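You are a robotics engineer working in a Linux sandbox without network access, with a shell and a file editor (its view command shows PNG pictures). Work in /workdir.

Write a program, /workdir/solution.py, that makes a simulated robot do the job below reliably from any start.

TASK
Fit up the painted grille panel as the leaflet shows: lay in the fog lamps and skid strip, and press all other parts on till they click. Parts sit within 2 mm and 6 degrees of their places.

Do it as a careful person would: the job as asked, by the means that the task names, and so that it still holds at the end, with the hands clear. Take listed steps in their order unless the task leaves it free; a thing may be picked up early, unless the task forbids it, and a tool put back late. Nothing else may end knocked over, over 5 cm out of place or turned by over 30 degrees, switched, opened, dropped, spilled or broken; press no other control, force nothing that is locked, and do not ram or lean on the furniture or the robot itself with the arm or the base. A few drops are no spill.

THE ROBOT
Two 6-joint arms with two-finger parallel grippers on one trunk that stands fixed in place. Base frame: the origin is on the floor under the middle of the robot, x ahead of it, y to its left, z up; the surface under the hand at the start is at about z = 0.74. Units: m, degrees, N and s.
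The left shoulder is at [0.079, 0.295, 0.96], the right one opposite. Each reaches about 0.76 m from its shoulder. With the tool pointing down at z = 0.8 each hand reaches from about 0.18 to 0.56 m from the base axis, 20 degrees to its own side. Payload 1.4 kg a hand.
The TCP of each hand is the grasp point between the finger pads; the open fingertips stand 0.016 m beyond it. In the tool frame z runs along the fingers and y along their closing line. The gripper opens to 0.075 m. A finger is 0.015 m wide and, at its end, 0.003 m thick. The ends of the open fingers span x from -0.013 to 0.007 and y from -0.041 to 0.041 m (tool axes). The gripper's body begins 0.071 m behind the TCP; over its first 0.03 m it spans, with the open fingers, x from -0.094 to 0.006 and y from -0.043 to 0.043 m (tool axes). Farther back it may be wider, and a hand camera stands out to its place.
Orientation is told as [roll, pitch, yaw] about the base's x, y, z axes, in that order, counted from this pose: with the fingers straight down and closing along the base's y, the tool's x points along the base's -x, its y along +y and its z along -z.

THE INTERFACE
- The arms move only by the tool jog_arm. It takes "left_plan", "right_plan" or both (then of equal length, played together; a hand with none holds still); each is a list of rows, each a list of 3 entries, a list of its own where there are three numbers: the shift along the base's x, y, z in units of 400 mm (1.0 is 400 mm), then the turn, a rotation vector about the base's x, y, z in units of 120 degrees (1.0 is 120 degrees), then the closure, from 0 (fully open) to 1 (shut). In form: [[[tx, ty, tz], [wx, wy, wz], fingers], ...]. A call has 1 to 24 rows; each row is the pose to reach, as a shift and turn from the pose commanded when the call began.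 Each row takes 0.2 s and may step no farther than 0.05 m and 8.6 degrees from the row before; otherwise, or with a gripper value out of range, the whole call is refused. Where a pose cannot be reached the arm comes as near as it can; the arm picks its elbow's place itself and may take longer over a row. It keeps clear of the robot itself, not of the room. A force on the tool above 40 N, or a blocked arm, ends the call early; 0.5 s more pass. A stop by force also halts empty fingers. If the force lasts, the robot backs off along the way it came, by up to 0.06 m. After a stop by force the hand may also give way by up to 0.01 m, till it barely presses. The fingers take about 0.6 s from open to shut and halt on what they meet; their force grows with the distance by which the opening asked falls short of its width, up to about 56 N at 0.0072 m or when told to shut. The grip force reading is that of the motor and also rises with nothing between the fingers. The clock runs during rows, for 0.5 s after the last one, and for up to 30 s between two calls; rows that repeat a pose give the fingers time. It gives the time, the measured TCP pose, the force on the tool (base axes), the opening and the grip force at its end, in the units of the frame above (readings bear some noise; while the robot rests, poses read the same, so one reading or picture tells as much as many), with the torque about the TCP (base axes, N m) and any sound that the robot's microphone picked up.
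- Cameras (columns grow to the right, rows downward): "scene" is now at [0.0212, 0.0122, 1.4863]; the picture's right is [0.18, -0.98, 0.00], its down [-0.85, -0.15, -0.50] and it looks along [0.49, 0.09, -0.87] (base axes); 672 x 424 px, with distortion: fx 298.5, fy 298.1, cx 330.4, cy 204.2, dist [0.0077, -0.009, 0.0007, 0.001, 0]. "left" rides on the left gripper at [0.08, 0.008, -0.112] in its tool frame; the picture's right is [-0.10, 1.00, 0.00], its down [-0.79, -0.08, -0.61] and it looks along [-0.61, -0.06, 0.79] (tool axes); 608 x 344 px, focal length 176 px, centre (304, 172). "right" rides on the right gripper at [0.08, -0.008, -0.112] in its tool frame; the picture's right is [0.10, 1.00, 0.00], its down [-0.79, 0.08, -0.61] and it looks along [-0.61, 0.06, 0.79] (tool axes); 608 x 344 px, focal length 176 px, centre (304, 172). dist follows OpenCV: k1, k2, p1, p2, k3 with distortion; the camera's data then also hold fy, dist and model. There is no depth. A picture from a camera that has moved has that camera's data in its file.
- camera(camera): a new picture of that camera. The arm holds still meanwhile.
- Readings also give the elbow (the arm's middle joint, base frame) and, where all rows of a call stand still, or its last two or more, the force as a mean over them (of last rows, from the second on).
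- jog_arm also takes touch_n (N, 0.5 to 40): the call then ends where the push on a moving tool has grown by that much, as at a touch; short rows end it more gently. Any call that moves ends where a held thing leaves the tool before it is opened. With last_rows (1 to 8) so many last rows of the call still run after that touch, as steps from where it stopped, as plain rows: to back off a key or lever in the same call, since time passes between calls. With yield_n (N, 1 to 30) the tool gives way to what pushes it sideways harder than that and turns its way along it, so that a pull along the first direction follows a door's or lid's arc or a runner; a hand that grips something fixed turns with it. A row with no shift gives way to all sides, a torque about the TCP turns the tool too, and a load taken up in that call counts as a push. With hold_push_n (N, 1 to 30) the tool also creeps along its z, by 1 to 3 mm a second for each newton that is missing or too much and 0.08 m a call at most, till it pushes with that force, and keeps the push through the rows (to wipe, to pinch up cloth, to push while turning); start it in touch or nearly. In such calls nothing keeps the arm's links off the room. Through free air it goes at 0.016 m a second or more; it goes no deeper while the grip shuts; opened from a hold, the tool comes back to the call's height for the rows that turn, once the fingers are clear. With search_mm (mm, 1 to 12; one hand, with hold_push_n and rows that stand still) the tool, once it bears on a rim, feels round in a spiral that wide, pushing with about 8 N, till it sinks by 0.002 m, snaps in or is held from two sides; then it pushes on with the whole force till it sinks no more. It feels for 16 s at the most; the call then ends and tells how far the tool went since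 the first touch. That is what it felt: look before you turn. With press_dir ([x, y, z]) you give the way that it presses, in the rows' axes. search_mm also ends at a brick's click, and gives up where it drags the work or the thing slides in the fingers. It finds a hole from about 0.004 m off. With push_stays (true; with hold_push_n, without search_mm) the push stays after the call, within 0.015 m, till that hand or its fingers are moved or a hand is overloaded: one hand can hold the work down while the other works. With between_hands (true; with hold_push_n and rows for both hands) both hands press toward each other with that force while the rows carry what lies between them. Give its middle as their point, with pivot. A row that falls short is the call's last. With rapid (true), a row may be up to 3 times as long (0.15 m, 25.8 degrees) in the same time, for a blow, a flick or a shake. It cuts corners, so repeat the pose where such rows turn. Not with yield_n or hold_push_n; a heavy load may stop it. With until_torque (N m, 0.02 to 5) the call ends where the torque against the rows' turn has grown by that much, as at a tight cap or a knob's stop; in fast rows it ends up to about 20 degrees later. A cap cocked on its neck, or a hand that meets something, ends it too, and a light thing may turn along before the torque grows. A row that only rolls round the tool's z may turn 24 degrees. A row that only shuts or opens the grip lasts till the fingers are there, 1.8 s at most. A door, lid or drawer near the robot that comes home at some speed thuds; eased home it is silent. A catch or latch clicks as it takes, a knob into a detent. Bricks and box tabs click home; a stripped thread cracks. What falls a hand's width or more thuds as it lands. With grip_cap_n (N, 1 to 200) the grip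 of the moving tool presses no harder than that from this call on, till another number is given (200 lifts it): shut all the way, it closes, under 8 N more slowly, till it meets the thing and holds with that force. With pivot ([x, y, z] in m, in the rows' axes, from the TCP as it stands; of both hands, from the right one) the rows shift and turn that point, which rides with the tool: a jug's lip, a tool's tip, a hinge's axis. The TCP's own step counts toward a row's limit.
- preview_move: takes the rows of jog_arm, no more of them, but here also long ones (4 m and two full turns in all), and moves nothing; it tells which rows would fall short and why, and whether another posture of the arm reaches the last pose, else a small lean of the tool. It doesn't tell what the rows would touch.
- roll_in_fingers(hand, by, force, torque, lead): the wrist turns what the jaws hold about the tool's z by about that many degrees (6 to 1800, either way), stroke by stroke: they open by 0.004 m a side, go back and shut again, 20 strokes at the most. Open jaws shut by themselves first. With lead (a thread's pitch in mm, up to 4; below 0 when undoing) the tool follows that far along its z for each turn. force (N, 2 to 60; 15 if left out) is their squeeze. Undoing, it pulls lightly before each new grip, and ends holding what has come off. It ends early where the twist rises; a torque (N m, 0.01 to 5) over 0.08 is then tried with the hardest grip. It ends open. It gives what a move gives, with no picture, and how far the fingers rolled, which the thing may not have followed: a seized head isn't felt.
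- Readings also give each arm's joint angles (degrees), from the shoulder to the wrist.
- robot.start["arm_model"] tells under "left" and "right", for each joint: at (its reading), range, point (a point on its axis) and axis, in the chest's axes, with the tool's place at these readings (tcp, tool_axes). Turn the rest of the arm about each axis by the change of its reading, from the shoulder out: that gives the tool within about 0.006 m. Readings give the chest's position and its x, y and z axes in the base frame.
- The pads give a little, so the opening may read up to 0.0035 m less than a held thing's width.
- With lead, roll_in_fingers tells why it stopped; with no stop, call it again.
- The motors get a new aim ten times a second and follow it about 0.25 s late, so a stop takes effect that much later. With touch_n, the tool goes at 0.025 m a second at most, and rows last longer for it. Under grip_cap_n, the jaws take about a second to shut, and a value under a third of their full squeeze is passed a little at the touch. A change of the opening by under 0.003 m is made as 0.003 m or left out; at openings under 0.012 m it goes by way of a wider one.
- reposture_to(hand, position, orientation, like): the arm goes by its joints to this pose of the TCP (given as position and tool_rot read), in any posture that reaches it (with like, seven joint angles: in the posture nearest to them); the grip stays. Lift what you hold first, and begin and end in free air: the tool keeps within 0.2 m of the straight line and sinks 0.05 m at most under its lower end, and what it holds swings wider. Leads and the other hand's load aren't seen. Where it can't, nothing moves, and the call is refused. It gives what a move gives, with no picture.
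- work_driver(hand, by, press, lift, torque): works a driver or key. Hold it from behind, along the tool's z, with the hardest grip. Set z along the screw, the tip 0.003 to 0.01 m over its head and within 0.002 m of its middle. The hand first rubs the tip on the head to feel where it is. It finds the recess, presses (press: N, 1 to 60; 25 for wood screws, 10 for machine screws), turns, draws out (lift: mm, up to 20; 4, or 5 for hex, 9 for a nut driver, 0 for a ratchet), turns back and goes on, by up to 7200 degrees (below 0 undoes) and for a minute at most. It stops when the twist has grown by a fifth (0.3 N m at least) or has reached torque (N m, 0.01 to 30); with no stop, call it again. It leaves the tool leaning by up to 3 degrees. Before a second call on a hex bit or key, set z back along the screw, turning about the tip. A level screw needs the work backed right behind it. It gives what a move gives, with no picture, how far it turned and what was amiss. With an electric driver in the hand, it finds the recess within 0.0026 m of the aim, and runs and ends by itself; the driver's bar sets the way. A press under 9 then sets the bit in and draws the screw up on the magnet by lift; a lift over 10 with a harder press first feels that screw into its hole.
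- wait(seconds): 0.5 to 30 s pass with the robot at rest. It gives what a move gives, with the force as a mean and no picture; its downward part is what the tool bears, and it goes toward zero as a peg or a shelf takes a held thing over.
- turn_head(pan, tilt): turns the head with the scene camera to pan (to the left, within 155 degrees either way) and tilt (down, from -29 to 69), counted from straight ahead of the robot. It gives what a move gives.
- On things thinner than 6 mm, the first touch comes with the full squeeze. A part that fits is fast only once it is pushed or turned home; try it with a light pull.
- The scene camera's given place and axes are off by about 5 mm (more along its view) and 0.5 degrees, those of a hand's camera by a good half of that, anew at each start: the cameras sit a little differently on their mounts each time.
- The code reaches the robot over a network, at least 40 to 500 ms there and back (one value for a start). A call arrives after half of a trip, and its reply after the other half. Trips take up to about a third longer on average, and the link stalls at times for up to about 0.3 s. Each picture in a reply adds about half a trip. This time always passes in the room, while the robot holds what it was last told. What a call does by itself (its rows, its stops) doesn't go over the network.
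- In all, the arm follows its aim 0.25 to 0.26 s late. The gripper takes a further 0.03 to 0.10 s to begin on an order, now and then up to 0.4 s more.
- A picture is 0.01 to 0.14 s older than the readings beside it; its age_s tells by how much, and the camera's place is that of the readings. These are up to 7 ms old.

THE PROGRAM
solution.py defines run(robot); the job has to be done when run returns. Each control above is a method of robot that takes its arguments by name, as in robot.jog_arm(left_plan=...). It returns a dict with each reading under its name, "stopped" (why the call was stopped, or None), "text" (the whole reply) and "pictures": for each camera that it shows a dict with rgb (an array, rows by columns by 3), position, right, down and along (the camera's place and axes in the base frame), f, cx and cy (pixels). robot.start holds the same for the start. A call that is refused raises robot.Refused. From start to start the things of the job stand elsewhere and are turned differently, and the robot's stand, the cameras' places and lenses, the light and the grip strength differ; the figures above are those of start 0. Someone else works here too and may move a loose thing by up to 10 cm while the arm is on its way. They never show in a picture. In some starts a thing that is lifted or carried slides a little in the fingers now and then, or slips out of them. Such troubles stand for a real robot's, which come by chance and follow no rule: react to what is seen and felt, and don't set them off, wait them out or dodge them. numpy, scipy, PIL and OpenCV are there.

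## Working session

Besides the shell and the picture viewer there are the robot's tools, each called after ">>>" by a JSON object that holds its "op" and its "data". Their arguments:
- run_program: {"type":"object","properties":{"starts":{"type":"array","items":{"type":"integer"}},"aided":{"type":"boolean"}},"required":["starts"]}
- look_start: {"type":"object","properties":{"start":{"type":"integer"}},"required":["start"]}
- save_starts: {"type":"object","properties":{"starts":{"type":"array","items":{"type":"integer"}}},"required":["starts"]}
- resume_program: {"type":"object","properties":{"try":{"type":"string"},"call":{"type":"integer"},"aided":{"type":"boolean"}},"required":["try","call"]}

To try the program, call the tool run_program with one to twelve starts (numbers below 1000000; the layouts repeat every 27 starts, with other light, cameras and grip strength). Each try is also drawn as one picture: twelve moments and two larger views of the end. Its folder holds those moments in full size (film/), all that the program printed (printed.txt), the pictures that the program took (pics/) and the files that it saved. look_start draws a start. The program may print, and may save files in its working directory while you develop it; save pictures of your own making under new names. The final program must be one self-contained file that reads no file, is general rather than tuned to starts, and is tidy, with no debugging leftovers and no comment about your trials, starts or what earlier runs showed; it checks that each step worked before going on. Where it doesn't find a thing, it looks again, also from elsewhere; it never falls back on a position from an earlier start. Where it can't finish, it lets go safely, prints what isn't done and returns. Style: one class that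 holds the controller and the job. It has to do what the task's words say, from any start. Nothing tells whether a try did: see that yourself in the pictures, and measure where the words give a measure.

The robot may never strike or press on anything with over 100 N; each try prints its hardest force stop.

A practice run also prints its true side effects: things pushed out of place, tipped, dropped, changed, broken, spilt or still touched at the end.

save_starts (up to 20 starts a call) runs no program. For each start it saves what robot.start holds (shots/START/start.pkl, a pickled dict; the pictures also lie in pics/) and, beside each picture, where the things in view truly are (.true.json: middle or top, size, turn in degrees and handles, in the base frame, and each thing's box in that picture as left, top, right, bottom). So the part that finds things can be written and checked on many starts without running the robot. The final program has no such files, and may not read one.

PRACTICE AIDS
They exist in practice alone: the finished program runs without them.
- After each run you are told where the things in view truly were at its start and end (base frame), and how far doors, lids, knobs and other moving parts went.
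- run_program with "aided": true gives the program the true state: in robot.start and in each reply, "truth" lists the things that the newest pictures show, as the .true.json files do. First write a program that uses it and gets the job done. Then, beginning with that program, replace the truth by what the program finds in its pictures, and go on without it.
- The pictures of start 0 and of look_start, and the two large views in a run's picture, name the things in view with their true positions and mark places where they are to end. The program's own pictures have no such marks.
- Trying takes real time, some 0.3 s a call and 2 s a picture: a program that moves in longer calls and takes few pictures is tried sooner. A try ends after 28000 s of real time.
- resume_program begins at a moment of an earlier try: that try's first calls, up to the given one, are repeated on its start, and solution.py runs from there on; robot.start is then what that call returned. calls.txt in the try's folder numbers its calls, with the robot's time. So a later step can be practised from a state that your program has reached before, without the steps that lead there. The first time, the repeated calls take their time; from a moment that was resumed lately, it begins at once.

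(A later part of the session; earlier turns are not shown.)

```bash
cd /workdir && cat src/c_vision.py src/e_finding.py
```

```text
# Pictures. A body is a shape with its pose.

SCENE_SIGMA = [4 * MM, 4 * MM, 8 * MM, 0.4 * DEG, 0.4 * DEG, 0.4 * DEG]


def read_picture(data):
    pose = shift(*data["position"])
    left, _, right = np.linalg.svd(np.array([data["right"], data["down"], data["along"]], float).T)
    pose[:3, :3] = left @ right
    return SimpleNamespace(rgb=np.asarray(data["rgb"], np.float32), pose=pose,
                           focal=np.array([data["f"], data.get("fy", data["f"])], float),
                           middle=np.array([data["cx"], data["cy"]]) - 0.5,
                           lens=np.array(data.get("dist", np.zeros(5)), float))


def project(picture, points):
    """Pixels of points in the camera's frame."""
    flat = points[..., :2] / np.maximum(points[..., 2:], MM)
    if picture.lens.any():
        k1, k2, p1, p2, k3 = picture.lens
        square = np.minimum((flat**2).sum(-1, keepdims=True), 3)
        flat = flat * (1 + square * (k1 + square * (k2 + square * k3)) + 2 * flat @ [[p2], [p1]]) + square * [p2, p1]
    return flat * picture.focal + picture.middle


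def in_frame(picture, pixels, margin=3):
    return ((pixels > margin) & (pixels < np.array(picture.rgb.shape[1::-1]) - 1 - margin)).all(-1)


def sample(image, pixels):
    """Values of an image at a two-dimensional array of pixels."""
    return cv2.remap(image, pixels.astype(np.float32), None, cv2.INTER_LINEAR, borderMode=cv2.BORDER_REPLICATE)


def unit(vectors):
    return vectors / (norm(vectors)[..., None] + 1e-12)


def moved(pose, bodies):
    return [(shape, pose @ own) for shape, own in bodies]


def cast(bodies, rays):
    """Distance and colour of what unit rays from the origin meet first."""
    distance, colour = np.full(len(rays), np.inf), np.full(len(rays), WOOD)
    for shape, pose in bodies:
        near = np.flatnonzero(norm(np.cross(rays, apply(pose, shape.centre))) < shape.radius)
        if len(near):
            normals = shape.planes[:, :3] @ pose[:3, :3].T
            slope = rays[near] @ normals.T + 1e-12
            reach = (normals @ pose[:3, 3] - shape.planes[:, 3]) / slope
            enter = np.maximum.reduceat(np.where(slope < 0, reach, 0), shape.starts, 1)
            enter[enter >= np.minimum.reduceat(np.where(slope > 0, reach, np.inf), shape.starts, 1)] = np.inf
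            nearer = enter.min(1) < distance[near]
            distance[near[nearer]] = enter.min(1)[nearer]
            colour[near[nearer]] = shape.colours[enter.argmin(1)[nearer]]
    return distance, colour


def outline(picture, bodies, others):
    """Points on the visible outlines of bodies in the camera's frame, with the colour step across each."""
    found = []
    for shape, pose in bodies:
        facing = (shape.faces * (inverse(pose)[:3, 3] - shape.points)[:, None]).sum(-1)
        rim = facing[:, 0] * facing[:, 1] < 0
        found.append(np.column_stack([apply(pose, shape.points[rim]), shape.steps[rim] @ pose[:3, :3].T,
                                      shape.faces[rim].sum(1) @ pose[:3, :3].T, shape.paint[rim]]))
    found = np.vstack(found)
    found = found[(found[:, 2] > 0.02) & in_frame(picture, project(picture, found[:, :3]))]
    points, steps, paint = found[:, :3], found[:, 3:6], found[:, 9].astype(int)
    outward = unit(np.cross(points, steps))
    outward *= np.sign((outward * found[:, 6:9]).sum(1))[:, None]
    along = project(picture, points + steps / 2) - project(picture, points - steps / 2)
    across = unit(along[:, ::-1] * [1, -1])
    scale = ((project(picture, points + 1e-5 * outward) - project(picture, points)) * across).sum(1) / 1e-5
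    rays = unit(points + np.array([-2, 0.02, 1.5])[:, None, None] * outward / (np.abs(scale)[:, None] + 1e-6))
    distance, colour = (a.reshape(3, -1) for a in cast(bodies + others, rays.reshape(-1, 3)))
    seen = (distance > norm(points) - [[0.02], [0.0005], [0.02]]).all(0) & (colour[1:] != paint).all(0)
    return SimpleNamespace(points=points[seen], across=(across * np.sign(scale)[:, None])[seen],
                           contrast=unit(PALETTE[colour[2]] - PALETTE[paint])[seen],
                           weight=np.minimum(norm(along) / 3, 1)[seen])


def search(picture, belief, place, edges):
    """The state, among those the belief allows, that lays the outline best on the picture."""
    root = root_of(belief)
    every = slice(None, None, 1 + len(edges.points) // 250)
    points, across = edges.points[every], edges.across[every]
    contrast, weight = edges.contrast[every], edges.weight[every]
    pixels = project(picture, apply(place(np.vstack([belief.mean, belief.mean + 0.01 * root.T])), points))
    ways, sizes, _ = np.linalg.svd((pixels[1:] - pixels[0]).reshape(len(root), -1) / 0.01, full_matrices=False)
    spread = norm(sizes) / np.sqrt(len(points))
    basis = (root @ ways[:, :6]).T
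    random = np.random.default_rng(0)
    guesses = np.vstack([np.zeros(6), random.normal(size=(1500, 6)) * random.uniform(0.5, 1.6, (1500, 1))])
    best, scatter = guesses[:1], 1.0
    while scatter * spread > 0.6:
        reach = np.clip(0.4 * scatter * spread, 1, 6)
        image = cv2.GaussianBlur(picture.rgb, (0, 0), 0.6 * reach)
        pixels = project(picture, apply(place(belief.mean + guesses @ basis), points))
        step = ((sample(image, pixels + reach * across) - sample(image, pixels - reach * across)) * contrast).sum(-1)
        score = 60 * np.tanh(step / 50) @ weight / weight.sum() - 0.5 * (guesses**2).sum(1)
        best = guesses[np.argsort(-score)[:20]]
        scatter *= 0.7
        jitter = random.normal(size=(500, 6))
        jitter *= np.minimum(0.4 * scatter * sizes[0] / (sizes[:6] + 1e-9), 0.5 * scatter**0.5)
        guesses = np.vstack([best, np.repeat(best, 25, 0) + jitter])
    return belief.mean + best[0] @ basis


def trace(picture, belief, place, bodies, others):
    """Fits the outline of bodies to a picture.

    place(states) gives the pose of the bodies' common frame in the camera's; others, in the camera's frame, may
    hide them. Returns the new belief, with the share and the length of the outline that was found.
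    """
    def edges_at(state):
        pose = place(state)
        edges = outline(picture, moved(pose, bodies), others)
        edges.points = apply(inverse(pose), edges.points)
        return edges

    def misfit(states):
        return ((project(picture, apply(place(states), edges.points)) - targets) * edges.across).sum(-1)

    unseen = SimpleNamespace(mean=belief.mean, cov=belief.cov, surprise=0.0, share=0.0, length=0.0)
    edges = edges_at(belief.mean)
    if edges.weight.sum() < 4 or len(edges.points) < 6:
        return unseen
    state = search(picture, belief, place, edges)
    image = cv2.GaussianBlur(picture.rgb, (0, 0), 0.7)
    for reach in (3, 2, 1.5):
        edges = edges_at(state)
        if edges.weight.sum() < 4:
            return unseen
        pixels = project(picture, apply(place(state), edges.points))
        offsets = np.arange(-reach - 1, reach + 1.1, 0.5)
        profile = (sample(image, pixels + offsets[:, None, None] * edges.across) * edges.contrast).sum(-1)
        slope = profile[2:] - profile[:-2]
        peaks = np.where((slope[1:-1] >= slope[2:]) & (slope[1:-1] > slope[:-2]), slope[1:-1], 0)
        index, column = (peaks / (1 + (offsets[2:-2, None] / reach) ** 2)).argmax(0), np.arange(len(pixels))
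        before, peak, after = (slope[index + k, column] for k in range(3))
        fine = np.clip(0.25 * (after - before) / np.maximum(2 * peak - before - after, 1e-6), -0.25, 0.25)
        targets = pixels + (offsets[index + 2] + fine)[:, None] * edges.across
        weight = edges.weight * np.clip((peaks[index, column] - 4) / 8, 1e-6, 1)
        sigma = 0.3 * np.sqrt((1 + weight.sum() / 60) / weight)
        fit = adjust(belief, misfit, sigma, state, outlier=0.6 * reach, shared=0.2)
        state = fit.mean
    fit.length = weight @ (np.abs(misfit(state)) < 1)
    fit.share = fit.length / edges.weight.sum()
    return fit


def top_view(picture, image, xs, ys, z):
    """An image of the picture, laid out on a level grid with x along its rows."""
    grid = np.stack(np.broadcast_arrays(xs[:, None], ys[None], z), -1)
    return sample(image, project(picture, apply(inverse(picture.pose), grid)))


def find_panel(picture):
    """Pose of the panel in the room, with x to the right and y away from the robot, and the camera's error."""
    cell = 4 * MM
    xs, ys = np.arange(0.05, 0.95, cell), np.arange(-0.7, 0.7, cell)
    view = top_view(picture, picture.rgb, xs, ys, PANEL_Z)
    blueness = np.clip(4 * (view[..., 2] - view[..., 0]) / (view.mean(-1) + 20), -1, 1)
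    patches = [(np.multiply(PANEL_OUTLINE, [1.06, 1.12]), -1), (PANEL_OUTLINE, 1)] + [(h, -0.5) for h in PANEL_HOLES]
    matches = []
    for yaw in np.arange(-120, -59, 1.5) * DEG:
        template = np.zeros((111, 151), np.float32)
        for patch, value in patches:
            cells = np.dot(patch, turn("z", yaw)[:2, :2].T) * MM / cell + [55, 75]
            cv2.fillPoly(template, [np.int32(16 * cells[:, ::-1])], value, shift=4)
        _, score, _, (column, row) = cv2.minMaxLoc(cv2.matchTemplate(blueness, template, cv2.TM_CCORR))
        matches.append((score, shift(xs[row + 55], ys[column + 75], PANEL_Z) @ turn("z", yaw)))
    rough = max(matches, key=lambda match: match[0])[1]
    belief = new_belief([*SCENE_SIGMA, 8 * MM, 8 * MM, 0, 0, 0, 2 * DEG])
    fit = trace(picture, belief, lambda s: inverse(picture.pose @ to_pose(s[..., :6])) @ rough @ to_pose(s[..., 6:]),
                [(PANEL, shift())], [])
    if fit.share < 0.6:
        raise RuntimeError("the panel isn't in sight")
    return rough @ to_pose(fit.mean[6:]), to_pose(fit.mean[:6])


# Finding things. A picture is laid out on the map, and shapes are matched against what differs from the table.

SMALLEST_PATCH = 80 * MM**2 / MAP_CELL**2
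UNSEEN_EVIDENCE = np.float32(-0.05)


def patches_of(mask):
    """The cells of each connected patch that is large enough to matter."""
    _, labels, sizes, _ = cv2.connectedComponentsWithStats(np.uint8(mask))
    return [np.argwhere(labels == label) for label in range(1, len(sizes)) if sizes[label, 4] > SMALLEST_PATCH]


def mask_of(cells):
    mask = np.zeros(MAP_SIZE, bool)
    mask[tuple(cells.T)] = True
    return mask


def hull_of(patches):
    hull = np.zeros(MAP_SIZE, np.uint8)
    cv2.fillConvexPoly(hull, cv2.convexHull(np.int32(np.vstack(patches)[:, ::-1])), 1)
    return hull > 0


def warmth_of(colours):
    """How much redder than blue colours are. The table's wood is, and no part is."""
    return (colours[..., 0] - colours[..., 2]) / (colours[..., 0] + colours[..., 2] + 20)


def lay_out(picture, bodies):
    """How much each cell of the map speaks for each colour (1) or for bare table (-1), where the table is in sight.

    bodies: what is known to hide the table, the panel first.
    """
    points = apply(inverse(picture.pose), MAP_POINTS)
    pixels = project(picture, points)
    flat = (np.indices(picture.rgb.shape[1::-1]).T[::2, ::2] - picture.middle) / picture.focal
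    rays = unit(np.dstack([flat, np.ones(flat.shape[:2])]))
    hidden = np.isfinite(cast(moved(inverse(picture.pose), bodies), rays.reshape(-1, 3))[0]).reshape(rays.shape[:2])
    steep = norm(points) < 1.8 * (picture.pose[2, 3] - TABLE_Z)
    seen = steep & in_frame(picture, pixels) & ~grown(sample(np.float32(hidden), pixels / 2) > 0.3, 3 * MM)
    view = sample(picture.rgb, pixels)
    light, warmth = view.mean(-1), warmth_of(view)
    wood = ~grown(~seen | (warmth < 0.2) | (light < 60), 7 * MM)
    stretches, panel = patches_of(wood), np.column_stack(map_cells(apply(bodies[0][1], PANEL.corners)))
    table = hull_of([panel] + [cells for cells in stretches if len(cells) > 0.06 * max(map(len, stretches))])
    scanned, seen = seen, seen & table
    if wood.any():
        light, warmth = light / np.median(light[wood]), warmth / np.median(warmth[wood])
    present = np.clip(np.maximum((0.55 - warmth) / 0.2, (0.62 - 0.25 * warmth - light) / 0.12), -1, 1)
    blue, dark, pale = np.clip([-4 * warmth - 0.4, (0.7 - light) / 0.3, (light - 0.7) / 0.3], 0, 1)
    fits = [np.full(MAP_SIZE, 0.3), 1.5 * dark - 0.5 - 0.5 * blue, 1.3 * np.maximum(blue, 0.7 * pale) - 0.3,
            1 - 0.8 * dark - blue, 2 * pale - 1 - blue, 0.9 - blue]
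    evidence = np.float32([np.where(present > 0, present * fit, present) for fit in fits])
    evidence[BLACK] = np.maximum(evidence[BLACK], np.clip((0.56 - light) / 0.2, -1, 0.4) - blue)
    evidence[CHROME] = np.maximum(evidence[CHROME], cv2.dilate(evidence[CHROME], np.ones((3, 3))) - 0.6)
    return SimpleNamespace(evidence=np.where(seen, evidence, UNSEEN_EVIDENCE), seen=seen, scanned=scanned, table=table,
                           present=~grown(~grown(seen & (present > 0), 2 * MM), 2 * MM), light=light,
                           picture=picture, eye=picture.pose[:3, 3])


def score_of(match):
    return match.score


def match_shape(view, evidence, cells, kind, tilt, yaw):
    """The best place among some cells for a part that lies in this way, with how well it explains them."""
    pose = lying(kind, *MAP_POINTS[tuple((cells.min(0) + cells.max(0)) // 2)][:2], yaw, tilt)
    solids, fallen = [apply(pose, solid) - view.eye for solid in kind.shape.solids], tilt in kind.falls
    colours = np.where(fallen & (kind.shape.colours == WOOD), BLUE, kind.shape.colours)
    shadows = [(view.eye[:2] + s[:, :2] * (TABLE_Z - view.eye[2]) / s[:, 2:] - MAP_CORNER) / MAP_CELL for s in solids]
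    corner = np.floor(np.vstack(shadows).min(0)).astype(int)
    template = np.full(np.int32(np.vstack(shadows).max(0) - corner + 2), 255, np.uint8)
    for index in np.argsort([-norm(solid.mean(0)) for solid in solids]):
        corners = shadows[index] - corner - 0.5 * unit(shadows[index] - shadows[index].mean(0))
        cv2.fillConvexPoly(template, cv2.convexHull(np.int32(16 * corners[:, ::-1])), int(colours[index]), shift=4)
    extent = np.ptp(cells, axis=0)
    play = np.minimum(np.maximum(extent, template.shape - extent) // 2, 80) + 8
    window = np.ix_(*(np.arange(corner[k] - play[k], corner[k] + play[k] + template.shape[k]) % MAP_SIZE[k]
                      for k in (0, 1)))
    scores = sum(cv2.matchTemplate(evidence[colour][window], np.float32(template == colour), cv2.TM_CCORR)
                 for colour in set(colours))
    offset = np.unravel_index(scores.argmax(), scores.shape) - play
    covered = (np.argwhere(template < 255) + corner + offset) % MAP_SIZE
    seen = view.seen[tuple(covered.T)]
    return SimpleNamespace(kind=kind, tilt=tilt, yaw=yaw, fallen=fallen, pose=shift(*offset * MAP_CELL) @ pose,
                           covered=covered, score=scores.max() * (0.9 * seen.mean() if fallen else 1),
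                           quality=scores.max() / ((seen & (template[template < 255] != WOOD)).sum() + 10))


def outline_shown(picture, match):
    """How well a picture bears out the outline of a match."""
    fit = trace(picture, new_belief([2 * MM, 2 * MM, MM, 0, 0, 6 * DEG]),
                lambda states: inverse(picture.pose) @ nudged(match.pose, middle(match), states),
                [(match.kind.shape, shift())], [])
    return fit.share * fit.length


def match_patch(view, cells, kinds):
    """For each kind of part, its best match with a patch of cells or some of it; the best of these comes first."""
    evidence = np.where(view.seen & ~grown(mask_of(cells), 4 * MM), np.float32(-1), view.evidence)
    evidence[WOOD] = np.maximum(evidence[WOOD], 0)
    angles = np.arange(0, 180, 0.5) * DEG
    across = np.column_stack([-np.sin(angles), np.cos(angles)]) @ cells.T
    profiles = [np.convolve(np.bincount(np.int32(4 * (row - row.min()))), np.ones(12)) for row in across]
    direction = angles[np.argmax([np.square(profile).sum() for profile in profiles])]
    matches = []
    for kind in [kind for kind in kinds if kind.width * max(kind.width, kind.length) < 6 * len(cells) * MAP_CELL**2]:
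        ways = []
        upright_yaws = range(-15, 16, 3) if kind.length > 0.1 else range(0, 180, 15) if kind.length else [0]
        for tilt in [*kind.tilts, *kind.falls]:
            yaws = range(0, 360, 20) if tilt else upright_yaws
            rough = max((match_shape(view, evidence, cells, kind, tilt, direction + yaw * DEG) for yaw in yaws),
                        key=score_of)
            yaws = rough.yaw + np.arange(-4, 5) * 0.8 * MM / kind.shape.radius
            ways.append(max((match_shape(view, evidence, cells, kind, tilt, yaw) for yaw in yaws), key=score_of))
        usual = [way for way in ways if way.quality > 0.5 and not way.fallen] or ways[:1]
        usual = max(usual, key=lambda way: len(usual) > 1 and outline_shown(view.picture, way))
        matches.append(max([usual, *ways[len(kind.tilts):]], key=score_of))
    return sorted(matches, key=score_of, reverse=True)


def set_aside_bulky(view):
    """The cells that bulky things take up. They count as unseen from here on; what only borders on them doesn't."""
    bulky = np.zeros(MAP_SIZE, bool)
    for cells in patches_of(view.present):
        area, sides = len(cells) * MAP_CELL**2, np.multiply(cv2.minAreaRect(np.int32(cells))[1], MAP_CELL)
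        if area > min(max(0.006, 0.6 * sides.prod(), 0.045 * sides.max()), 0.03):
            core = ~grown(~mask_of(cells), 0.03)
            body = mask_of(cells) & grown(core, 0.043 if core.any() else np.inf)
            # A smaller patch may be just the label of a carton that has the colour of the table.
            bulky |= cv2.dilate(np.uint8(body), np.ones((15, 75) if area < 0.02 else (1, 1))) > 0
            view.seen &= ~body
    view.present &= ~bulky
    view.evidence[:, ~view.seen] = UNSEEN_EVIDENCE
    return bulky


def find_things(view, kinds):
    """The sightings on the table, each a list of what it may be."""
    sightings, solid = [], ~grown(view.evidence[WOOD] <= 0, 2.5 * MM)
    bridged = view.present | grown(view.present, 0.025) & ~view.seen
    patches = [cells[view.present[tuple(cells.T)]] for cells in patches_of(bridged)]
    while patches:
        cells = patches.pop()
        likely = (len(cells) > SMALLEST_PATCH and solid[tuple(cells.T)].any()
                  and reach_to(MAP_POINTS[tuple(cells.T)]).min() < LONGEST_REACH)
        matches = match_patch(view, cells, kinds) if likely else []
        if matches and matches[0].quality > 0.3:
            best = matches[0]
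            taken = grown(hull_of([best.covered]), 4 * MM)
            rest = mask_of(cells) & ~taken
            if len(cells) - rest.sum() > 0.8 * SMALLEST_PATCH:
                round_it = grown(taken, 3 * MM) & ~taken
                whole = view.seen[taken | grown(mask_of(cells), 4 * MM) & grown(taken, 0.025)].mean() > 0.985
                merit = best.quality - view.evidence[:, round_it][1:].max(0).mean()
                for match in matches:
                    match.whole, match.eye = whole, view.eye
                    match.worth = merit - 0.35 + 3 * (match.score / best.score - 1)
                sightings.append(matches)
                patches += patches_of(rest)
    return sightings


def identify(sightings, kinds):
    """The parts that the sightings most likely are, given that each entry of kinds is there once."""
    worths = [[max([0] + [match.worth for match in matches if match.kind is kind]) for kind in kinds]
              for matches in sightings]
    pairs = zip(*linear_sum_assignment(np.reshape(worths, (len(sightings), len(kinds))), maximize=True))
    return [match for row, column in pairs for match in sightings[row]
            if match.kind is kinds[column] and match.worth == worths[row][column]]


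def without(things, unwanted):
    return [thing for thing in things if not any(thing is other for other in unwanted)]


def others_than(sightings, parts):
    return [matches for matches in sightings if len(without(matches, parts)) == len(matches)]


def of_kind(parts, kind):
    return [part for part in parts if part.kind is kind]


def bodies_of(parts):
    return [(part.kind.shape, part.pose) for part in parts]


def middle(part):
    return apply(part.pose, part.kind.shape.centre)


def nearest(parts, other):
    return min(parts, key=lambda part: norm(middle(part) - middle(other)))


def beside(block, parts):
    return [part for part in parts if norm(middle(part) - middle(block)) < 0.1]


def out_of_line(kind, pose, seat):
    """How far the worse end of a long part lies beside its seat."""
    error = to_vector(inverse(seat) @ pose)
    return abs(error[1]) + abs(error[5]) * kind.length / 2


def lengthwise_error(picture, part, others):
    """How far, at least, a slat lies along itself from where it is thought to be. Its sides don't show that."""
    half = round(part.kind.length / 2 / MM)
    line = np.outer(np.arange(-half - 40, half + 40), [MM, 0, 0]) + [0, 0, part.kind.height]
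    points = apply(inverse(picture.pose) @ part.pose, line)
    pixels = project(picture, points)
    seen = in_frame(picture, pixels) & np.isinf(cast(others, unit(points))[0])
    seen &= norm(points) < 2 * (picture.pose[2, 3] - TABLE_Z)
    covered = np.clip((0.18 - warmth_of(sample(picture.rgb, pixels[None])[0])) / 0.05, -1, 1) * seen
    scores = np.convolve(covered, np.ones(2 * half), "valid")
    return (scores.max() - scores[40]) * MM


def overlap(part, other):
    """Whether two sightings are of the same thing."""
    first, second = (apply(p.pose, p.kind.shape.centre + np.outer(np.linspace(-0.3, 0.3, 15), [p.kind.length, 0, 0]))
                     for p in (part, other))
    return norm(first[:, None, :2] - second[:, :2]).min() < 0.008 + 0.3 * (part.kind.width + other.kind.width)


def merge_sightings(known, found, view):
    """What is known after a new view. Of two sightings of a thing, the fuller or else the closer one counts."""
    def rank(match):
        return match.whole, match.eye[2] < 1.3 if match.whole else match.score

    def gone(match):
        on_it, round_it = (map_cells(apply(match.pose, scale * match.kind.shape.points)) for scale in (1, 1.3))
        bare = view.seen[round_it].all() and view.present[on_it].mean() < 0.4
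        return bare and not any(overlap(new[0], match) for new in found)

    better = [new for new in found if not any(overlap(new[0], old[0]) and rank(old[0]) > rank(new[0]) for old in known)]
    return better + [old for old in known if not gone(old[0]) and not any(overlap(new[0], old[0]) for new in better)]


def find_block(view):
    """The wooden block, which shows only by its four holes, in a list that is empty if it isn't in sight."""
    grain = cv2.blur(np.abs(view.light - cv2.blur(view.light, (21, 21))), (21, 21))
    spots = cv2.morphologyEx(view.light, cv2.MORPH_BLACKHAT, np.ones((9, 9))) - 4 * grain
    spots = cv2.dilate(spots * view.seen, np.ones((3, 3)))
    matches = []
    for yaw in np.arange(0, 90, 3) * DEG:
        holes, diagonals = np.zeros((49, 49), np.uint8), turn("z", yaw + np.arange(45, 360, 90) * DEG)[:, :2, 0]
        holes[tuple(np.int32(24.5 + 32 * MM / MAP_CELL * diagonals.T))] = 1
        _, score, _, (column, row) = cv2.minMaxLoc(cv2.erode(spots, holes))
        matches.append((score, yaw, row, column))
    score, yaw, row, column = max(matches)
    top = MAP_POINTS[row, column] + (view.eye - MAP_POINTS[row, column]) * BLOCK.height / (view.eye[2] - TABLE_Z)
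    return [SimpleNamespace(kind=BLOCK, pose=lying(BLOCK, *top[:2], yaw, 0.0))] if score > 0.02 else []
```

```bash
cd /workdir && cat dev/hooks.py dev/st.py dev/res.py dev/ed.py dev/fin.py; cat runs/048_start3013/log.txt | tail -90
```

```text
# ---- dev hooks ----
import pickle as _pk, time as _time, re as _re, traceback as _tb
np.set_printoptions(precision=1,suppress=True,linewidth=220)
_LOG=open('log.txt','w'); _REC=[]; _S=SimpleNamespace(n=0,clock=0,pic=None,fits=[],truth={},calls=0,t0=_time.time())
U=np.array([MM,MM,MM,DEG,DEG,DEG]); KINDS={k.name:k for k in LEAFLET}
def log(*a): print('%4d %6.1f'%(_S.calls,_S.clock),*a,file=_LOG,flush=True)
def rpy(T): return Rotation.from_matrix((T@FINGERS_DOWN)[:3,:3]).as_euler('xyz',degrees=True).round().astype(int)
def _things(r):
    t=r.get('truth') or []
    return t['things'] if isinstance(t,dict) else t
class Tap:
    def __init__(s,r):
        s.r=r; s.start=r.start; _S.truth=_things(r.start)
        if len(r.start['pictures'])<3: s.start=dict(r.wait(seconds=1),pictures={c:r.camera(camera=c)['pictures'][c] for c in ('left','right')})
    def __getattr__(s,name):
        f=getattr(s.r,name)
        if name=='Refused': return f
        def g(**kw):
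            if _time.time()-_S.t0>CAP: raise TimeoutError('cap')
            r=f(**kw); _S.calls+=1; _S.clock=r.get('clock',_S.clock); _S.last=r
            if name=='camera':
                _S.n+=1; _S.truth=_things(r); d=r['pictures'][kw['camera']]
                cv2.imwrite('i%03d.jpg'%_S.n,np.asarray(d['rgb'])[...,::-1],[cv2.IMWRITE_JPEG_QUALITY,97,cv2.IMWRITE_JPEG_SAMPLING_FACTOR,cv2.IMWRITE_JPEG_SAMPLING_FACTOR_444])
                _REC.append(dict(what='pic',n=_S.n,cam=kw['camera'],data={k:v for k,v in d.items() if k!='rgb'},truth=_S.truth,call=_S.calls))
            else:
                extra=[l for l in r['text'].split('\n') if l.strip() and 'joints allow' not in l and not _re.match(r'(left_|right_|chest|head|clock|truth|stops so far)',l)]
                opts={k:v for k,v in kw.items() if 'plan' not in k and k!='press_dir'}; h='left' if 'left_plan' in kw else 'right'
                if extra or r.get('stopped'): log('   ',name,opts,'F',r.get(h+'_wrist_force'),'w',r.get(h+'_gripper_width'),r.get('stopped') or '',' | '.join(extra)[:400])
            return r
        return g
_trace=trace
def _name(shape):
    return next((k.name for k in LEAFLET+[BLOCK] if k.shape is shape),'panel' if shape is PANEL else 'palm' if shape is PALM else 'f1' if shape is FINGERS[1] else 'f-1' if shape is FINGERS[-1] else '?')
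def trace(picture,belief,place,bodies,others):
    f=_trace(picture,belief,place,bodies,others)
    _REC.append(dict(what='fit',n=_S.n,name=_name(bodies[0][0]),T0=place(belief.mean),T=place(f.mean),bodies=[(_name(s),p) for s,p in bodies],others=[(_name(s),p) for s,p in others],share=f.share,length=f.length,surprise=f.surprise))
    log('      #%d fit %s share %.2f len %d surprise %.1f'%(_S.n,_REC[-1]['name'],f.share,f.length,f.surprise))
    return f
def dump(): _pk.dump(_REC,open('rec.pkl','wb'))
def truth_parts(T):
    return [SimpleNamespace(kind=KINDS[t['name']],tilt=KINDS[t['name']].tilts[0],fitted=False,pose=lying(KINDS[t['name']],*t['centre'][:2],t['yaw']*DEG,KINDS[t['name']].tilts[0])) for t in T if t['name'] in KINDS]
def true_part(j,kind,c):
    L=[t for t in _S.truth if t['name']==kind.name]
    return min(L,key=lambda t:norm(t['centre']-c)) if L else None
def true_of(j,part,pose):
    c=apply(pose,part.kind.shape.centre); t=true_part(j,part.kind,c)
    if t is None or norm(t['centre']-c)>.15: return ''
    return 'true-ref %s yaw %d tilt %d'%((t['centre']-c)*1e3,t['yaw'],t['tilt'])
SHORT={k.name:n for k,n in zip(LEAFLET,['s4','s3','s2','s1','fog','ring','run','sens','tow','cam','radar','strip','rivet'])}
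def brief(parts): return ' '.join('%s%s(%.2f,%.2f)%s%.1f'%(SHORT[p.kind.name],'/%d'%round(p.tilt/DEG) if p.tilt!=p.kind.tilts[0] else '',*middle(p)[:2],'w' if p.whole else 'p',p.worth) for p in parts)
def ang(T): return 'L%.0f/%.0f'%(np.arccos(min(-T[2,2],1))/DEG,np.arcsin(T[2,1])/DEG)
def wrap(j,name,before=None,after=None):
    f=getattr(j,name)
    def g(*a,**k):
        if before: before(*a,**k)
        r=f(*a,**k)
        if after: after(r,*a,**k)
        return r
    setattr(j,name,g)
_print=print
def print(*a,**k):
    if 'file' in k: _print(*a,**k)
    else: log('PRINT',*a)
def instrument(j):
    S=_S; S.plan=None
    def state(): return dict(panel=j.panel,parts=[(p.kind.name,p.pose,f,p.tilt) for f,L in ((True,j.fitted),(False,j.loose)) for p in L])
    def sv(r):
        cnt={SHORT[k.name]:len(of_kind(j.loose+j.fitted,k))-len(k.seats) for k in LEAFLET}
        log('SURVEY #%d'%S.n,{k:v for k,v in cnt.items() if v},'extra',len(j.sightings)-len(j.loose),'block',len(j.blocks)); log('  parts',brief(j.loose))
        log('  truth',' '.join('%s(%.3f,%.3f,%.3f)t%d'%(SHORT.get(t['name']),*t['centre'],t['tilt']) for t in S.truth))
    wrap(j,'survey',after=sv)
    def nt(v,pic,hiding=()):
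        log('  notice #%d'%S.n,brief([p for p in j.loose if p.eye is v.eye]),'| extra',brief([m[0] for m in others_than(j.sightings,j.loose) if m[0].eye is v.eye]),*(['| block',j.blocks[0].pose[:2,3]*1e3,round(heading(j.blocks[0].pose[:,0])/DEG)] if j.block_moved else []))
        _REC.append(dict(what='notice',n=S.n,pose=pic.pose,hiding=[(_name(s),p) for s,p in hiding],**state()))
    wrap(j,'notice',after=nt)
    def pl(p,*a,**k):
        S.plan=p; log('PLAN',SHORT[p.part.kind.name],p.arm.name,'cost %.0f'%p.cost,'at',p.part.pose[:2,3]*1e3,rpy(p.part.pose@p.approach),'->',rpy(p.end@p.grip),'w%.0f'%(p.width/MM),'seat' if p.seat is not None else 'STOP %s'%(p.end[:2,3]*1e3),'#%d'%S.n,true_of(j,p.part,p.part.pose))
    wrap(j,'single_out',after=pl)
    wrap(j,'sight',after=lambda r,arm,p:arm.held or log('  sight #%d'%S.n,to_vector(shift(*-PAD)@inverse(j.tool(arm))@p.pose@S.plan.approach@shift(*PAD))/U,true_of(j,p,p.pose)))
    wrap(j,'pick',after=lambda r,p:log(' picked #%d gap %.1f'%(S.n,p.arm.gap/MM),'grip',to_vector(shift(*-PAD)@j.in_hand(p.arm)@p.grip@shift(*PAD))/U,true_of(j,p.part,p.arm.taken_from)))
    wrap(j,'check_grip',after=lambda r,arm,*a:log('  #%d at'%S.n,to_vector(inverse(S.plan.end)@j.part_pose(arm))/U,'Fz %.0f'%arm.force[2],true_of(j,arm.held,S.plan.end)))
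    _steer=j.steer
    def stw(arm,w,sp):
        q0=arm.joints.copy(); c0=backward(inverse(SHOULDER[arm.name])@arm.command); r=_steer(arm,w,sp)
        _REC.append(dict(what='steer',arm=arm.name,call=S.calls,n=S.n,q0=q0,c0=c0,w=np.float32(w),c=backward(inverse(SHOULDER[arm.name])@arm.command),q=arm.joints.copy(),F=arm.force,held=bool(arm.held),by=[f.name for f in _tb.extract_stack()[-5:-1]])); return r
    j.steer=stw
    _jog=j.jog; S.F=[]
    def jg(arm,*a): _jog(arm,*a); S.F.append(round(float(norm(arm.force))))
    j.jog=jg
    wrap(j,'press',before=lambda arm:S.F.clear(),after=lambda r,arm:log('  press',SHORT[j.fitted[-1].kind.name],arm.name,ang(j.tool(arm)),S.F,'NOCLICK' if j.click_due() else 'ok'))
    wrap(j,'insert',after=lambda r,p:(log(' inserted',SHORT[p.part.kind.name]),dump()))
    wrap(j,'touch_down',after=lambda r,arm,t:setattr(S,'tz',(lowest(j.tool(arm),fingertips(arm.gap))-TABLE_Z)/MM))
    wrap(j,'feel_table',after=lambda r,arm,t:log('  felt %.1f'%S.tz,r))
    wrap(j,'take_back',after=lambda r,p:log('TAKEBACK gap %.1f'%(p.arm.gap/MM)))
    wrap(j,'is_home',after=lambda r,p,l:p.part.kind is SKID_STRIP and log('STRIPHOME',r,to_vector(inverse(p.seat)@j.in_hand(p.arm))/U,true_of(j,p.part,p.seat)))
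    wrap(j,'shove',before=lambda p,a,r:log('SHOVE',p.kind.name,a.name,rpy(r[0]),(r[2]-r[1])[:2,3]*1e3,'z %.0f'%((apply(r[0],PAD)[2]-TABLE_Z)/MM)))
    wrap(j,'look_for',before=lambda k:log('LOOKROUND',k.name))
def run(robot):
    j=GrilleFitter(Tap(robot)); instrument(j)
    try: body(j)
    except TimeoutError: log('CAP')
    except Exception: log(_tb.format_exc()); _print(_tb.format_exc()[-500:])
    log('END fitted %d clicks %d fails %d real %.0f cpu %.0f'%(len(j.fitted),j.clicks,len(j.failures),_time.time()-_S.t0,_time.process_time())); dump()
exec(open('/workdir/dev/lib.py').read())
R=Rec(sys.argv[1]); a,b=map(int,sys.argv[2].split(':'))
np.set_printoptions(precision=1)
for r in R.R:
    if r['what']=='steer' and a<=r['call']<=b:
        S=SHOULDER[r['arm']]; f=lambda q:apply(S@forward(np.float64(q)),[0,0,.015])*1e3
        print(r['call'],'/'.join(r['by'][-3:]),'want',f(r['w'][-1]),'cmd',f(r['c'])-f(r['w'][-1]),'got',f(r['q'])-f(r['w'][-1]),'F',r['F'],'plat %.0f'%(1e3*platform_gap(apply(S@forward(r['q']),whole_hand(.03)))))
CAP=2500
def body(j):
    j.panel=np.array([[-0.08361977434747823, 0.9964977337345412, -1.176340454331505e-13, 0.4457188294357857], [-0.9964977337345412, -0.08361977434747823, -1.9747754779726963e-13, -0.00415389327809186], [-2.066224611781348e-13, 1.007090316986595e-13, 0.9999999999999999, 0.7740000000003198], [0.0, 0.0, 0.0, 1.0]]); j.head_error=np.array([[0.9999993067748878, -0.00024743704080427644, 0.0011511840228983254, -3.8523375793204386e-05], [0.0002461944176231019, 0.999999387091004, 0.0010794470460163917, 0.00019512451917980123], [-0.001151450412510053, -0.0010791628826364729, 0.9999987547839347, 0.0019127138148227196], [0.0, 0.0, 0.0, 1.0]])
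    j.fitted=[SimpleNamespace(kind=KINDS[k],pose=np.array(p),tilt=0) for k,p in [('longest chrome slat', [[-0.08361977434747823, 0.9964977337345412, -1.176340454331505e-13, 0.5234456526670802], [-0.9964977337345412, -0.08361977434747823, -1.9747754779726963e-13, -0.010676235677194768], [-2.066224611781348e-13, 1.007090316986595e-13, 0.9999999999999999, 0.7720000000003276], [0.0, 0.0, 0.0, 1.0]]), ('long chrome slat', [[-0.08361977434747823, 0.9964977337345412, -1.176340454331505e-13, 0.495543716122513], [-0.9964977337345412, -0.08361977434747823, -1.9747754779726963e-13, -0.008334881995465377], [-2.066224611781348e-13, 1.007090316986595e-13, 0.9999999999999999, 0.7720000000003248], [0.0, 0.0, 0.0, 1.0]]), ('short chrome slat', [[-0.08361977434747823, 0.9964977337345412, -1.176340454331505e-13, 0.46764177957794584], [-0.9964977337345412, -0.08361977434747823, -1.9747754779726963e-13, -0.0059935283137359865], [-2.066224611781348e-13, 1.007090316986595e-13, 0.9999999999999999, 0.772000000000322], [0.0, 0.0, 0.0, 1.0]]), ('shortest chrome slat', [[-0.08361977434747823, 0.9964977337345412, -1.176340454331505e-13, 0.4397398430333787], [-0.9964977337345412, -0.08361977434747823, -1.9747754779726963e-13, -0.0036521746320065957], [-2.066224611781348e-13, 1.007090316986595e-13, 0.9999999999999999, 0.7720000000003192], [0.0, 0.0, 0.0, 1.0]]), ('fog lamp', [[-0.08361977434747823, 0.9964977337345412, -1.176340454331505e-13, 0.4672510938668258], [-0.9964977337345412, -0.08361977434747823, -1.9747754779726963e-13, 0.1806929665504511], [-2.066224611781348e-13, 1.007090316986595e-13, 0.9999999999999999, 0.7580000000003588], [0.0, 0.0, 0.0, 1.0]]), ('fog lamp', [[-0.08361977434747823, 0.9964977337345412, -1.176340454331505e-13, 0.4361445378095639], [-0.9964977337345412, -0.08361977434747823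, -1.9747754779726963e-13, -0.1900041903987982], [-2.066224611781348e-13, 1.007090316986595e-13, 0.9999999999999999, 0.7580000000002819], [0.0, 0.0, 0.0, 1.0]]), ('lamp ring', [[-0.08361977434747823, 0.9964977337345412, -1.176340454331505e-13, 0.46725109386682395], [-0.9964977337345412, -0.08361977434747823, -1.9747754779726963e-13, 0.18069296655044795], [-2.066224611781348e-13, 1.007090316986595e-13, 0.9999999999999999, 0.7740000000003588], [0.0, 0.0, 0.0, 1.0]]), ('lamp ring', [[-0.08361977434747823, 0.9964977337345412, -1.176340454331505e-13, 0.436144537809562], [-0.9964977337345412, -0.08361977434747823, -1.9747754779726963e-13, -0.19000419039880137], [-2.066224611781348e-13, 1.007090316986595e-13, 0.9999999999999999, 0.7740000000002819], [0.0, 0.0, 0.0, 1.0]]), ('running lamp', [[-0.08361977434747823, 0.9964977337345412, -1.176340454331505e-13, 0.5331871838419996], [-0.9964977337345412, -0.08361977434747823, -1.9747754779726963e-13, 0.17716705691098505], [-2.066224611781348e-13, 1.007090316986595e-13, 0.9999999999999999, 0.7660000000003658], [0.0, 0.0, 0.0, 1.0]]), ('running lamp', [[-0.08361977434747823, 0.9964977337345412, -1.176340454331505e-13, 0.5017461486873477], [-0.9964977337345412, -0.08361977434747823, -1.9747754779726963e-13, -0.19751609097320244], [-2.066224611781348e-13, 1.007090316986595e-13, 0.9999999999999999, 0.7660000000002882], [0.0, 0.0, 0.0, 1.0]]), ('parking sensor', [[-0.08361977434747823, 0.9964977337345412, -1.176340454331505e-13, 0.4054550454046636], [-0.9964977337345412, -0.08361977434747823, -1.9747754779726963e-13, -0.12521101903074824], [-2.066224611781348e-13, 1.007090316986595e-13, 0.9999999999999999, 0.7620000000002911], [0.0, 0.0, 0.0, 1.0]]), ('parking sensor', [[-0.08361977434747823, 0.9964977337345412, -1.176340454331505e-13, 0.4261927494428382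], [-0.9964977337345412, -0.08361977434747823, -1.9747754779726963e-13, 0.12192041893541795], [-2.066224611781348e-13, 1.007090316986595e-13, 0.9999999999999999, 0.7620000000003424], [0.0, 0.0, 0.0, 1.0]]), ('towing eye cover', [[-0.08361977434747823, 0.9964977337345412, -1.176340454331505e-13, 0.3968557426906182], [-0.9964977337345412, -0.08361977434747823, -1.9747754779726963e-13, -0.06026448723087371], [-2.066224611781348e-13, 1.007090316986595e-13, 0.9999999999999999, 0.7660000000003029], [0.0, 0.0, 0.0, 1.0]]), ('front camera', [[-0.08361977434747823, 0.9964977337345412, -1.176340454331505e-13, 0.4018729291514672], [-0.9964977337345412, -0.08361977434747823, -1.9747754779726963e-13, -0.0004746232068006456], [-2.066224611781348e-13, 1.007090316986595e-13, 0.9999999999999999, 0.7630000000003153], [0.0, 0.0, 0.0, 1.0]]), ('radar cover', [[-0.08361977434747823, 0.9964977337345412, -1.176340454331505e-13, 0.40689011561231553], [-0.9964977337345412, -0.08361977434747823, -1.9747754779726963e-13, 0.05931524081727123], [-2.066224611781348e-13, 1.007090316986595e-13, 0.9999999999999999, 0.7660000000003278], [0.0, 0.0, 0.0, 1.0]]), ('skid strip', [[-0.08361977434747823, 0.9964977337345412, -1.176340454331505e-13, 0.3640060152695537], [-0.9964977337345412, -0.08361977434747823, -1.9747754779726963e-13, 0.002702928218401948], [-2.066224611781348e-13, 1.007090316986595e-13, 0.9999999999999999, 0.7710000000003115], [0.0, 0.0, 0.0, 1.0]]), ('push rivet', [[-0.08361977434747823, 0.9964977337345412, -1.176340454331505e-13, 0.36066122429565545], [-0.9964977337345412, -0.08361977434747823, -1.9747754779726963e-13, -0.03715698113097822], [-2.066224611781348e-13, 1.007090316986595e-13, 0.9999999999999999, 0.7635000000003033], [0.0, 0.0, 0.0, 1.0]]), ('push rivet', [[-0.08361977434747823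, 0.9964977337345412, -1.176340454331505e-13, 0.37404038819125196], [-0.9964977337345412, -0.08361977434747823, -1.9747754779726963e-13, 0.12228265626654837], [-2.066224611781348e-13, 1.007090316986595e-13, 0.9999999999999999, 0.7635000000003364], [0.0, 0.0, 0.0, 1.0]])]]
    j.clicks=sum(p.kind.clicks for p in j.fitted)
    for arm in j.arms:
        arm.opening=arm.gap
        if arm.reading[2,3]<.9: j.rise(arm,.05)
    j.room=make_room(j.fixed_bodies(),j.ground,j.table,[])
    j.persist(j.survey)
    for arm in j.arms: j.persist(j.calibrate,arm)
    for kind in [k for k in LEAFLET for _ in k.seats][len(j.fitted):][:20]: j.fit(kind)
    for arm in j.arms: j.park(arm)
    j.take_picture('scene')
def edit(p,*pairs):
    p='/workdir/'+p; s=open(p).read()
    for a,b in pairs:
        assert s.count(a)==1,(a,s.count(a))
        s=s.replace(a,b)
    open(p,'w').write(s)
def swap(p,first,after,new):
    p='/workdir/'+p; s=open(p).read(); a=s.index(first); b=s.index(after,a+1) if after else len(s)
    open(p,'w').write(s[:a]+new+s[b:])
exec(open('/workdir/dev/lib.py').read())
def finpic(run,n):
    f=glob.glob('/workdir/runs/%s/pics/%03d_*.png'%(run,n))[0]
    return read_picture(dict(json.load(open(f[:-3]+'json')),rgb=cv2.imread(f)[...,::-1]))
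def headview(run,n):
    p=finpic(run,n); panel,he=find_panel(p); p.pose=p.pose@he
    v=lay_out(p,[(PANEL,panel),(PLATFORM,shift())]); v.bulky=set_aside_bulky(v); return p,panel,v
exec(open('/workdir/dev/notice.py').read().split("if __name__")[0].split('\n',1)[1])
def handpic(run,n,panel):
    p=finpic(run,n); best=None
    for s in (1,2,3):
        f=trace(p,new_belief(np.array([8*MM]*3+[1.5*DEG]*3)*s),lambda st:inverse(p.pose@to_pose(st)),[(PANEL,panel)],[])
        if best is None or f.share*f.length>best.share*best.length: best=f
    p.pose=p.pose@to_pose(best.mean); p.share=best.share; return p
  88 2056.7       #24 fit panel share 0.48 len 21 surprise 1.2
  88 2056.7       #24 fit panel share 0.82 len 37 surprise 1.4
  88 2056.7       #24 fit push rivet share 1.00 len 11 surprise 0.8
  89 2059.1  picked #24 gap 14.4 grip [-1.8  0.1  1.1 -0.  -0.1 -0. ] 
  93 2073.1       #25 fit panel share 0.86 len 473 surprise 2.5
  93 2073.1   #25 at [-0.4 -0.4 35.1 -0.2 -0.  -0.7] Fz 0 
  95 2075.8       #26 fit panel share 0.87 len 452 surprise 1.2
  95 2075.8   #26 at [-0.3  0.3 24.4 -0.   0.  -0. ] Fz 1 
  99 2085.9       #27 fit panel share 0.80 len 387 surprise 5.0
  99 2085.9   #27 at [ 0.9  0.2  9.   0.1 -1.3 -0.4] Fz 0 
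 101 2088.4       #28 fit panel share 0.81 len 370 surprise 3.7
 101 2088.4   #28 at [-0.3 -0.2  3.   0.2 -0.8 -0.2] Fz 2 
 101 2088.4  inserted rivet
 107 2102.7       #29 fit panel share 0.85 len 280 surprise 2.1
 111 2110.2     jog_arm {} F [0.7, 0.3, 17.8] w 0.0  heard: snap
 112 2112.2   press rivet right L0/-0 [11, 18, 2] ok
 115 2120.4       #30 fit panel share 0.90 len 205 surprise 2.3
 115 2120.4   notice #30 rivet(0.18,-0.34)w1.1 | extra  | block [ 286.8 -333.2] 78
 115 2120.4 PLAN rivet right cost 289 at [ 181.  -325.9] [-23  16 -68] -> [  6   9 109] w20 STOP [297.4 -70.6] #30 
 119 2137.0       #31 fit panel share 0.00 len 0 surprise 0.0
 119 2137.0       #31 fit panel share 0.00 len 0 surprise 0.0
 119 2137.0       #31 fit push rivet share 1.00 len 29 surprise 0.6
 119 2137.0   sight #31 [-8.8 -2.7 30.  -0.5  0.3  0.4] 
 121 2141.9   felt 10.5 False
 123 2143.6       #32 fit panel share 0.00 len 0 surprise 0.0
 123 2143.6       #32 fit panel share 0.00 len 0 surprise 0.0
 123 2143.6       #32 fit push rivet share 1.00 len 29 surprise 0.7
 123 2143.6   sight #32 [-10.   -2.4  27.6  -0.1   0.1   0. ] 
 125 2148.4   felt 12.4 False
 127 2150.2       #33 fit panel share 0.00 len 0 surprise 0.0
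 127 2150.2       #33 fit panel share 0.00 len 0 surprise 0.0
 127 2150.2       #33 fit push rivet share 0.98 len 28 surprise 0.6
 127 2150.2   sight #33 [-10.6  -1.2  27.3  -0.4  -0.5   0.1] 
 129 2155.0   felt 16.2 False
 130 2156.8 PRINT Trouble: the fingers don't get round the push rivet.
 134 2167.0       #34 fit panel share 0.00 len 0 surprise 0.0
 134 2167.0       #34 fit panel share 0.00 len 0 surprise 0.0
 134 2167.0   notice #34 rivet(0.18,-0.34)w0.7 | extra  | block [ 267.1 -330.1] 78
 134 2167.0 PLAN rivet right cost 331 at [ 181.4 -325.8] [28 -4 84] -> [ -1 -11  76] w22 STOP [266.1   4.1] #34 
 138 2181.1       #35 fit panel share 1.00 len 25 surprise 1.0
 138 2181.1       #35 fit panel share 0.97 len 25 surprise 1.1
 138 2181.1       #35 fit push rivet share 1.00 len 20 surprise 0.6
 138 2181.1   sight #35 [ 3.3  1.4 38.1  0.   1.  -2.2] 
 141 2188.5   felt 0.2 True
 142 2188.5       #36 fit panel share 0.00 len 0 surprise 0.0
 142 2188.5       #36 fit panel share 0.00 len 0 surprise 0.0
 142 2188.5       #36 fit push rivet share 0.77 len 18 surprise 1.6
 142 2188.5   sight #36 [ 2.3 -0.4 -0.6  2.4 -0.1  0. ] 
 155 2211.1  picked #36 gap 14.8 grip [  0.7  -0.   -0.6 -14.8   0.1   1.3] 
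 158 2219.7       #37 fit panel share 0.80 len 214 surprise 1.9
 158 2219.7   #37 at [ 7.4 17.6  6.3 -0.2  0.1  0.1] Fz 1 
 164 2233.9       #38 fit panel share 0.86 len 325 surprise 2.2
 164 2233.9   notice #38 rivet(0.27,-0.01)w1.4 | extra  | block [ 267.1 -330.1] 78
 164 2233.9 PLAN rivet right cost 42 at [271.1   3.3] [ 0  1 66] -> [ 0  1 97] w16 STOP [280.  -62.7] #38 
 167 2242.6       #39 fit panel share 0.80 len 173 surprise 2.0
 167 2242.6       #39 fit push rivet share 1.00 len 23 surprise 0.2
 167 2242.6   sight #39 [-5.2  2.5 23.1 -0.1 -0.5 -1.3] 
 169 2247.7   felt -0.5 True
 170 2247.7       #40 fit panel share 0.78 len 120 surprise 2.6
 170 2247.7       #40 fit push rivet share 0.97 len 25 surprise 0.6
 170 2247.7   sight #40 [-1.  -0.1 -4.7 -0.1 -0.3  0.1] 
 175 2257.3  picked #40 gap 14.8 grip [-0.8  0.  -3.5  0.  -0.1  0. ] 
 177 2261.2       #41 fit panel share 0.78 len 275 surprise 2.6
 177 2261.2   #41 at [17.7 -0.6  4.3 -0.1 -0.1 -0.3] Fz -0 
 183 2275.7       #42 fit panel share 0.85 len 400 surprise 1.4
 183 2275.7   notice #42 rivet(0.28,-0.08)w1.4 | extra  | block [ 267.1 -330.1] 78
 183 2275.7 PLAN rivet right cost 14 at [279.2 -63. ] [  0 -39  89] -> [  0  36 145] w16 seat #42 
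 186 2284.7       #43 fit panel share 0.72 len 112 surprise 1.6
 186 2284.7       #43 fit push rivet share 1.00 len 20 surprise 0.9
 186 2284.7   sight #43 [15.7  0.  20.8  0.9 -0.1  0.6] 
 188 2289.8   felt -0.3 True
 189 2289.8       #44 fit panel share 0.81 len 68 surprise 2.0
 189 2289.8       #44 fit push rivet share 1.00 len 20 surprise 1.3
 189 2289.8   sight #44 [-0.8 -0.  -2.1  0.1  0.3 -0.6] 
 195 2298.9       #45 fit panel share 0.83 len 66 surprise 2.0
 195 2298.9       #45 fit push rivet share 1.00 len 11 surprise 1.1
 196 2301.5  picked #45 gap 14.4 grip [-1.8  0.1  0.5  0.  -0.   0. ] 
 199 2308.3       #46 fit panel share 0.80 len 615 surprise 1.8
 199 2308.3   #46 at [ 1.3  0.5 35.2 -0.1 -0.4 -0.1] Fz -0 
 201 2310.8       #47 fit panel share 0.78 len 616 surprise 1.6
 201 2310.8   #47 at [ 1.2  0.7 23.3 -0.2 -0.4  0.1] Fz 0 
 205 2321.0       #48 fit panel share 0.80 len 571 surprise 3.9
 205 2321.0   #48 at [ 0.4  0.5  4.3  0.1 -1.5 -0.3] Fz 1 
 207 2323.5       #49 fit panel share 0.80 len 564 surprise 2.3
 207 2323.5   #49 at [-0.1 -0.1  4.  -0.2 -1.2 -0.2] Fz 3 
 207 2323.5  inserted rivet
 213 2340.3       #50 fit panel share 0.87 len 433 surprise 1.6
 217 2348.4     jog_arm {} F [-1.5, -1.2, 17.4] w 0.0  heard: snap
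 218 2350.3   press rivet right L1/-1 [12, 18, 2] ok
 222 2361.9 END fitted 20 clicks 17 fails 1 real 430 cpu 43
```

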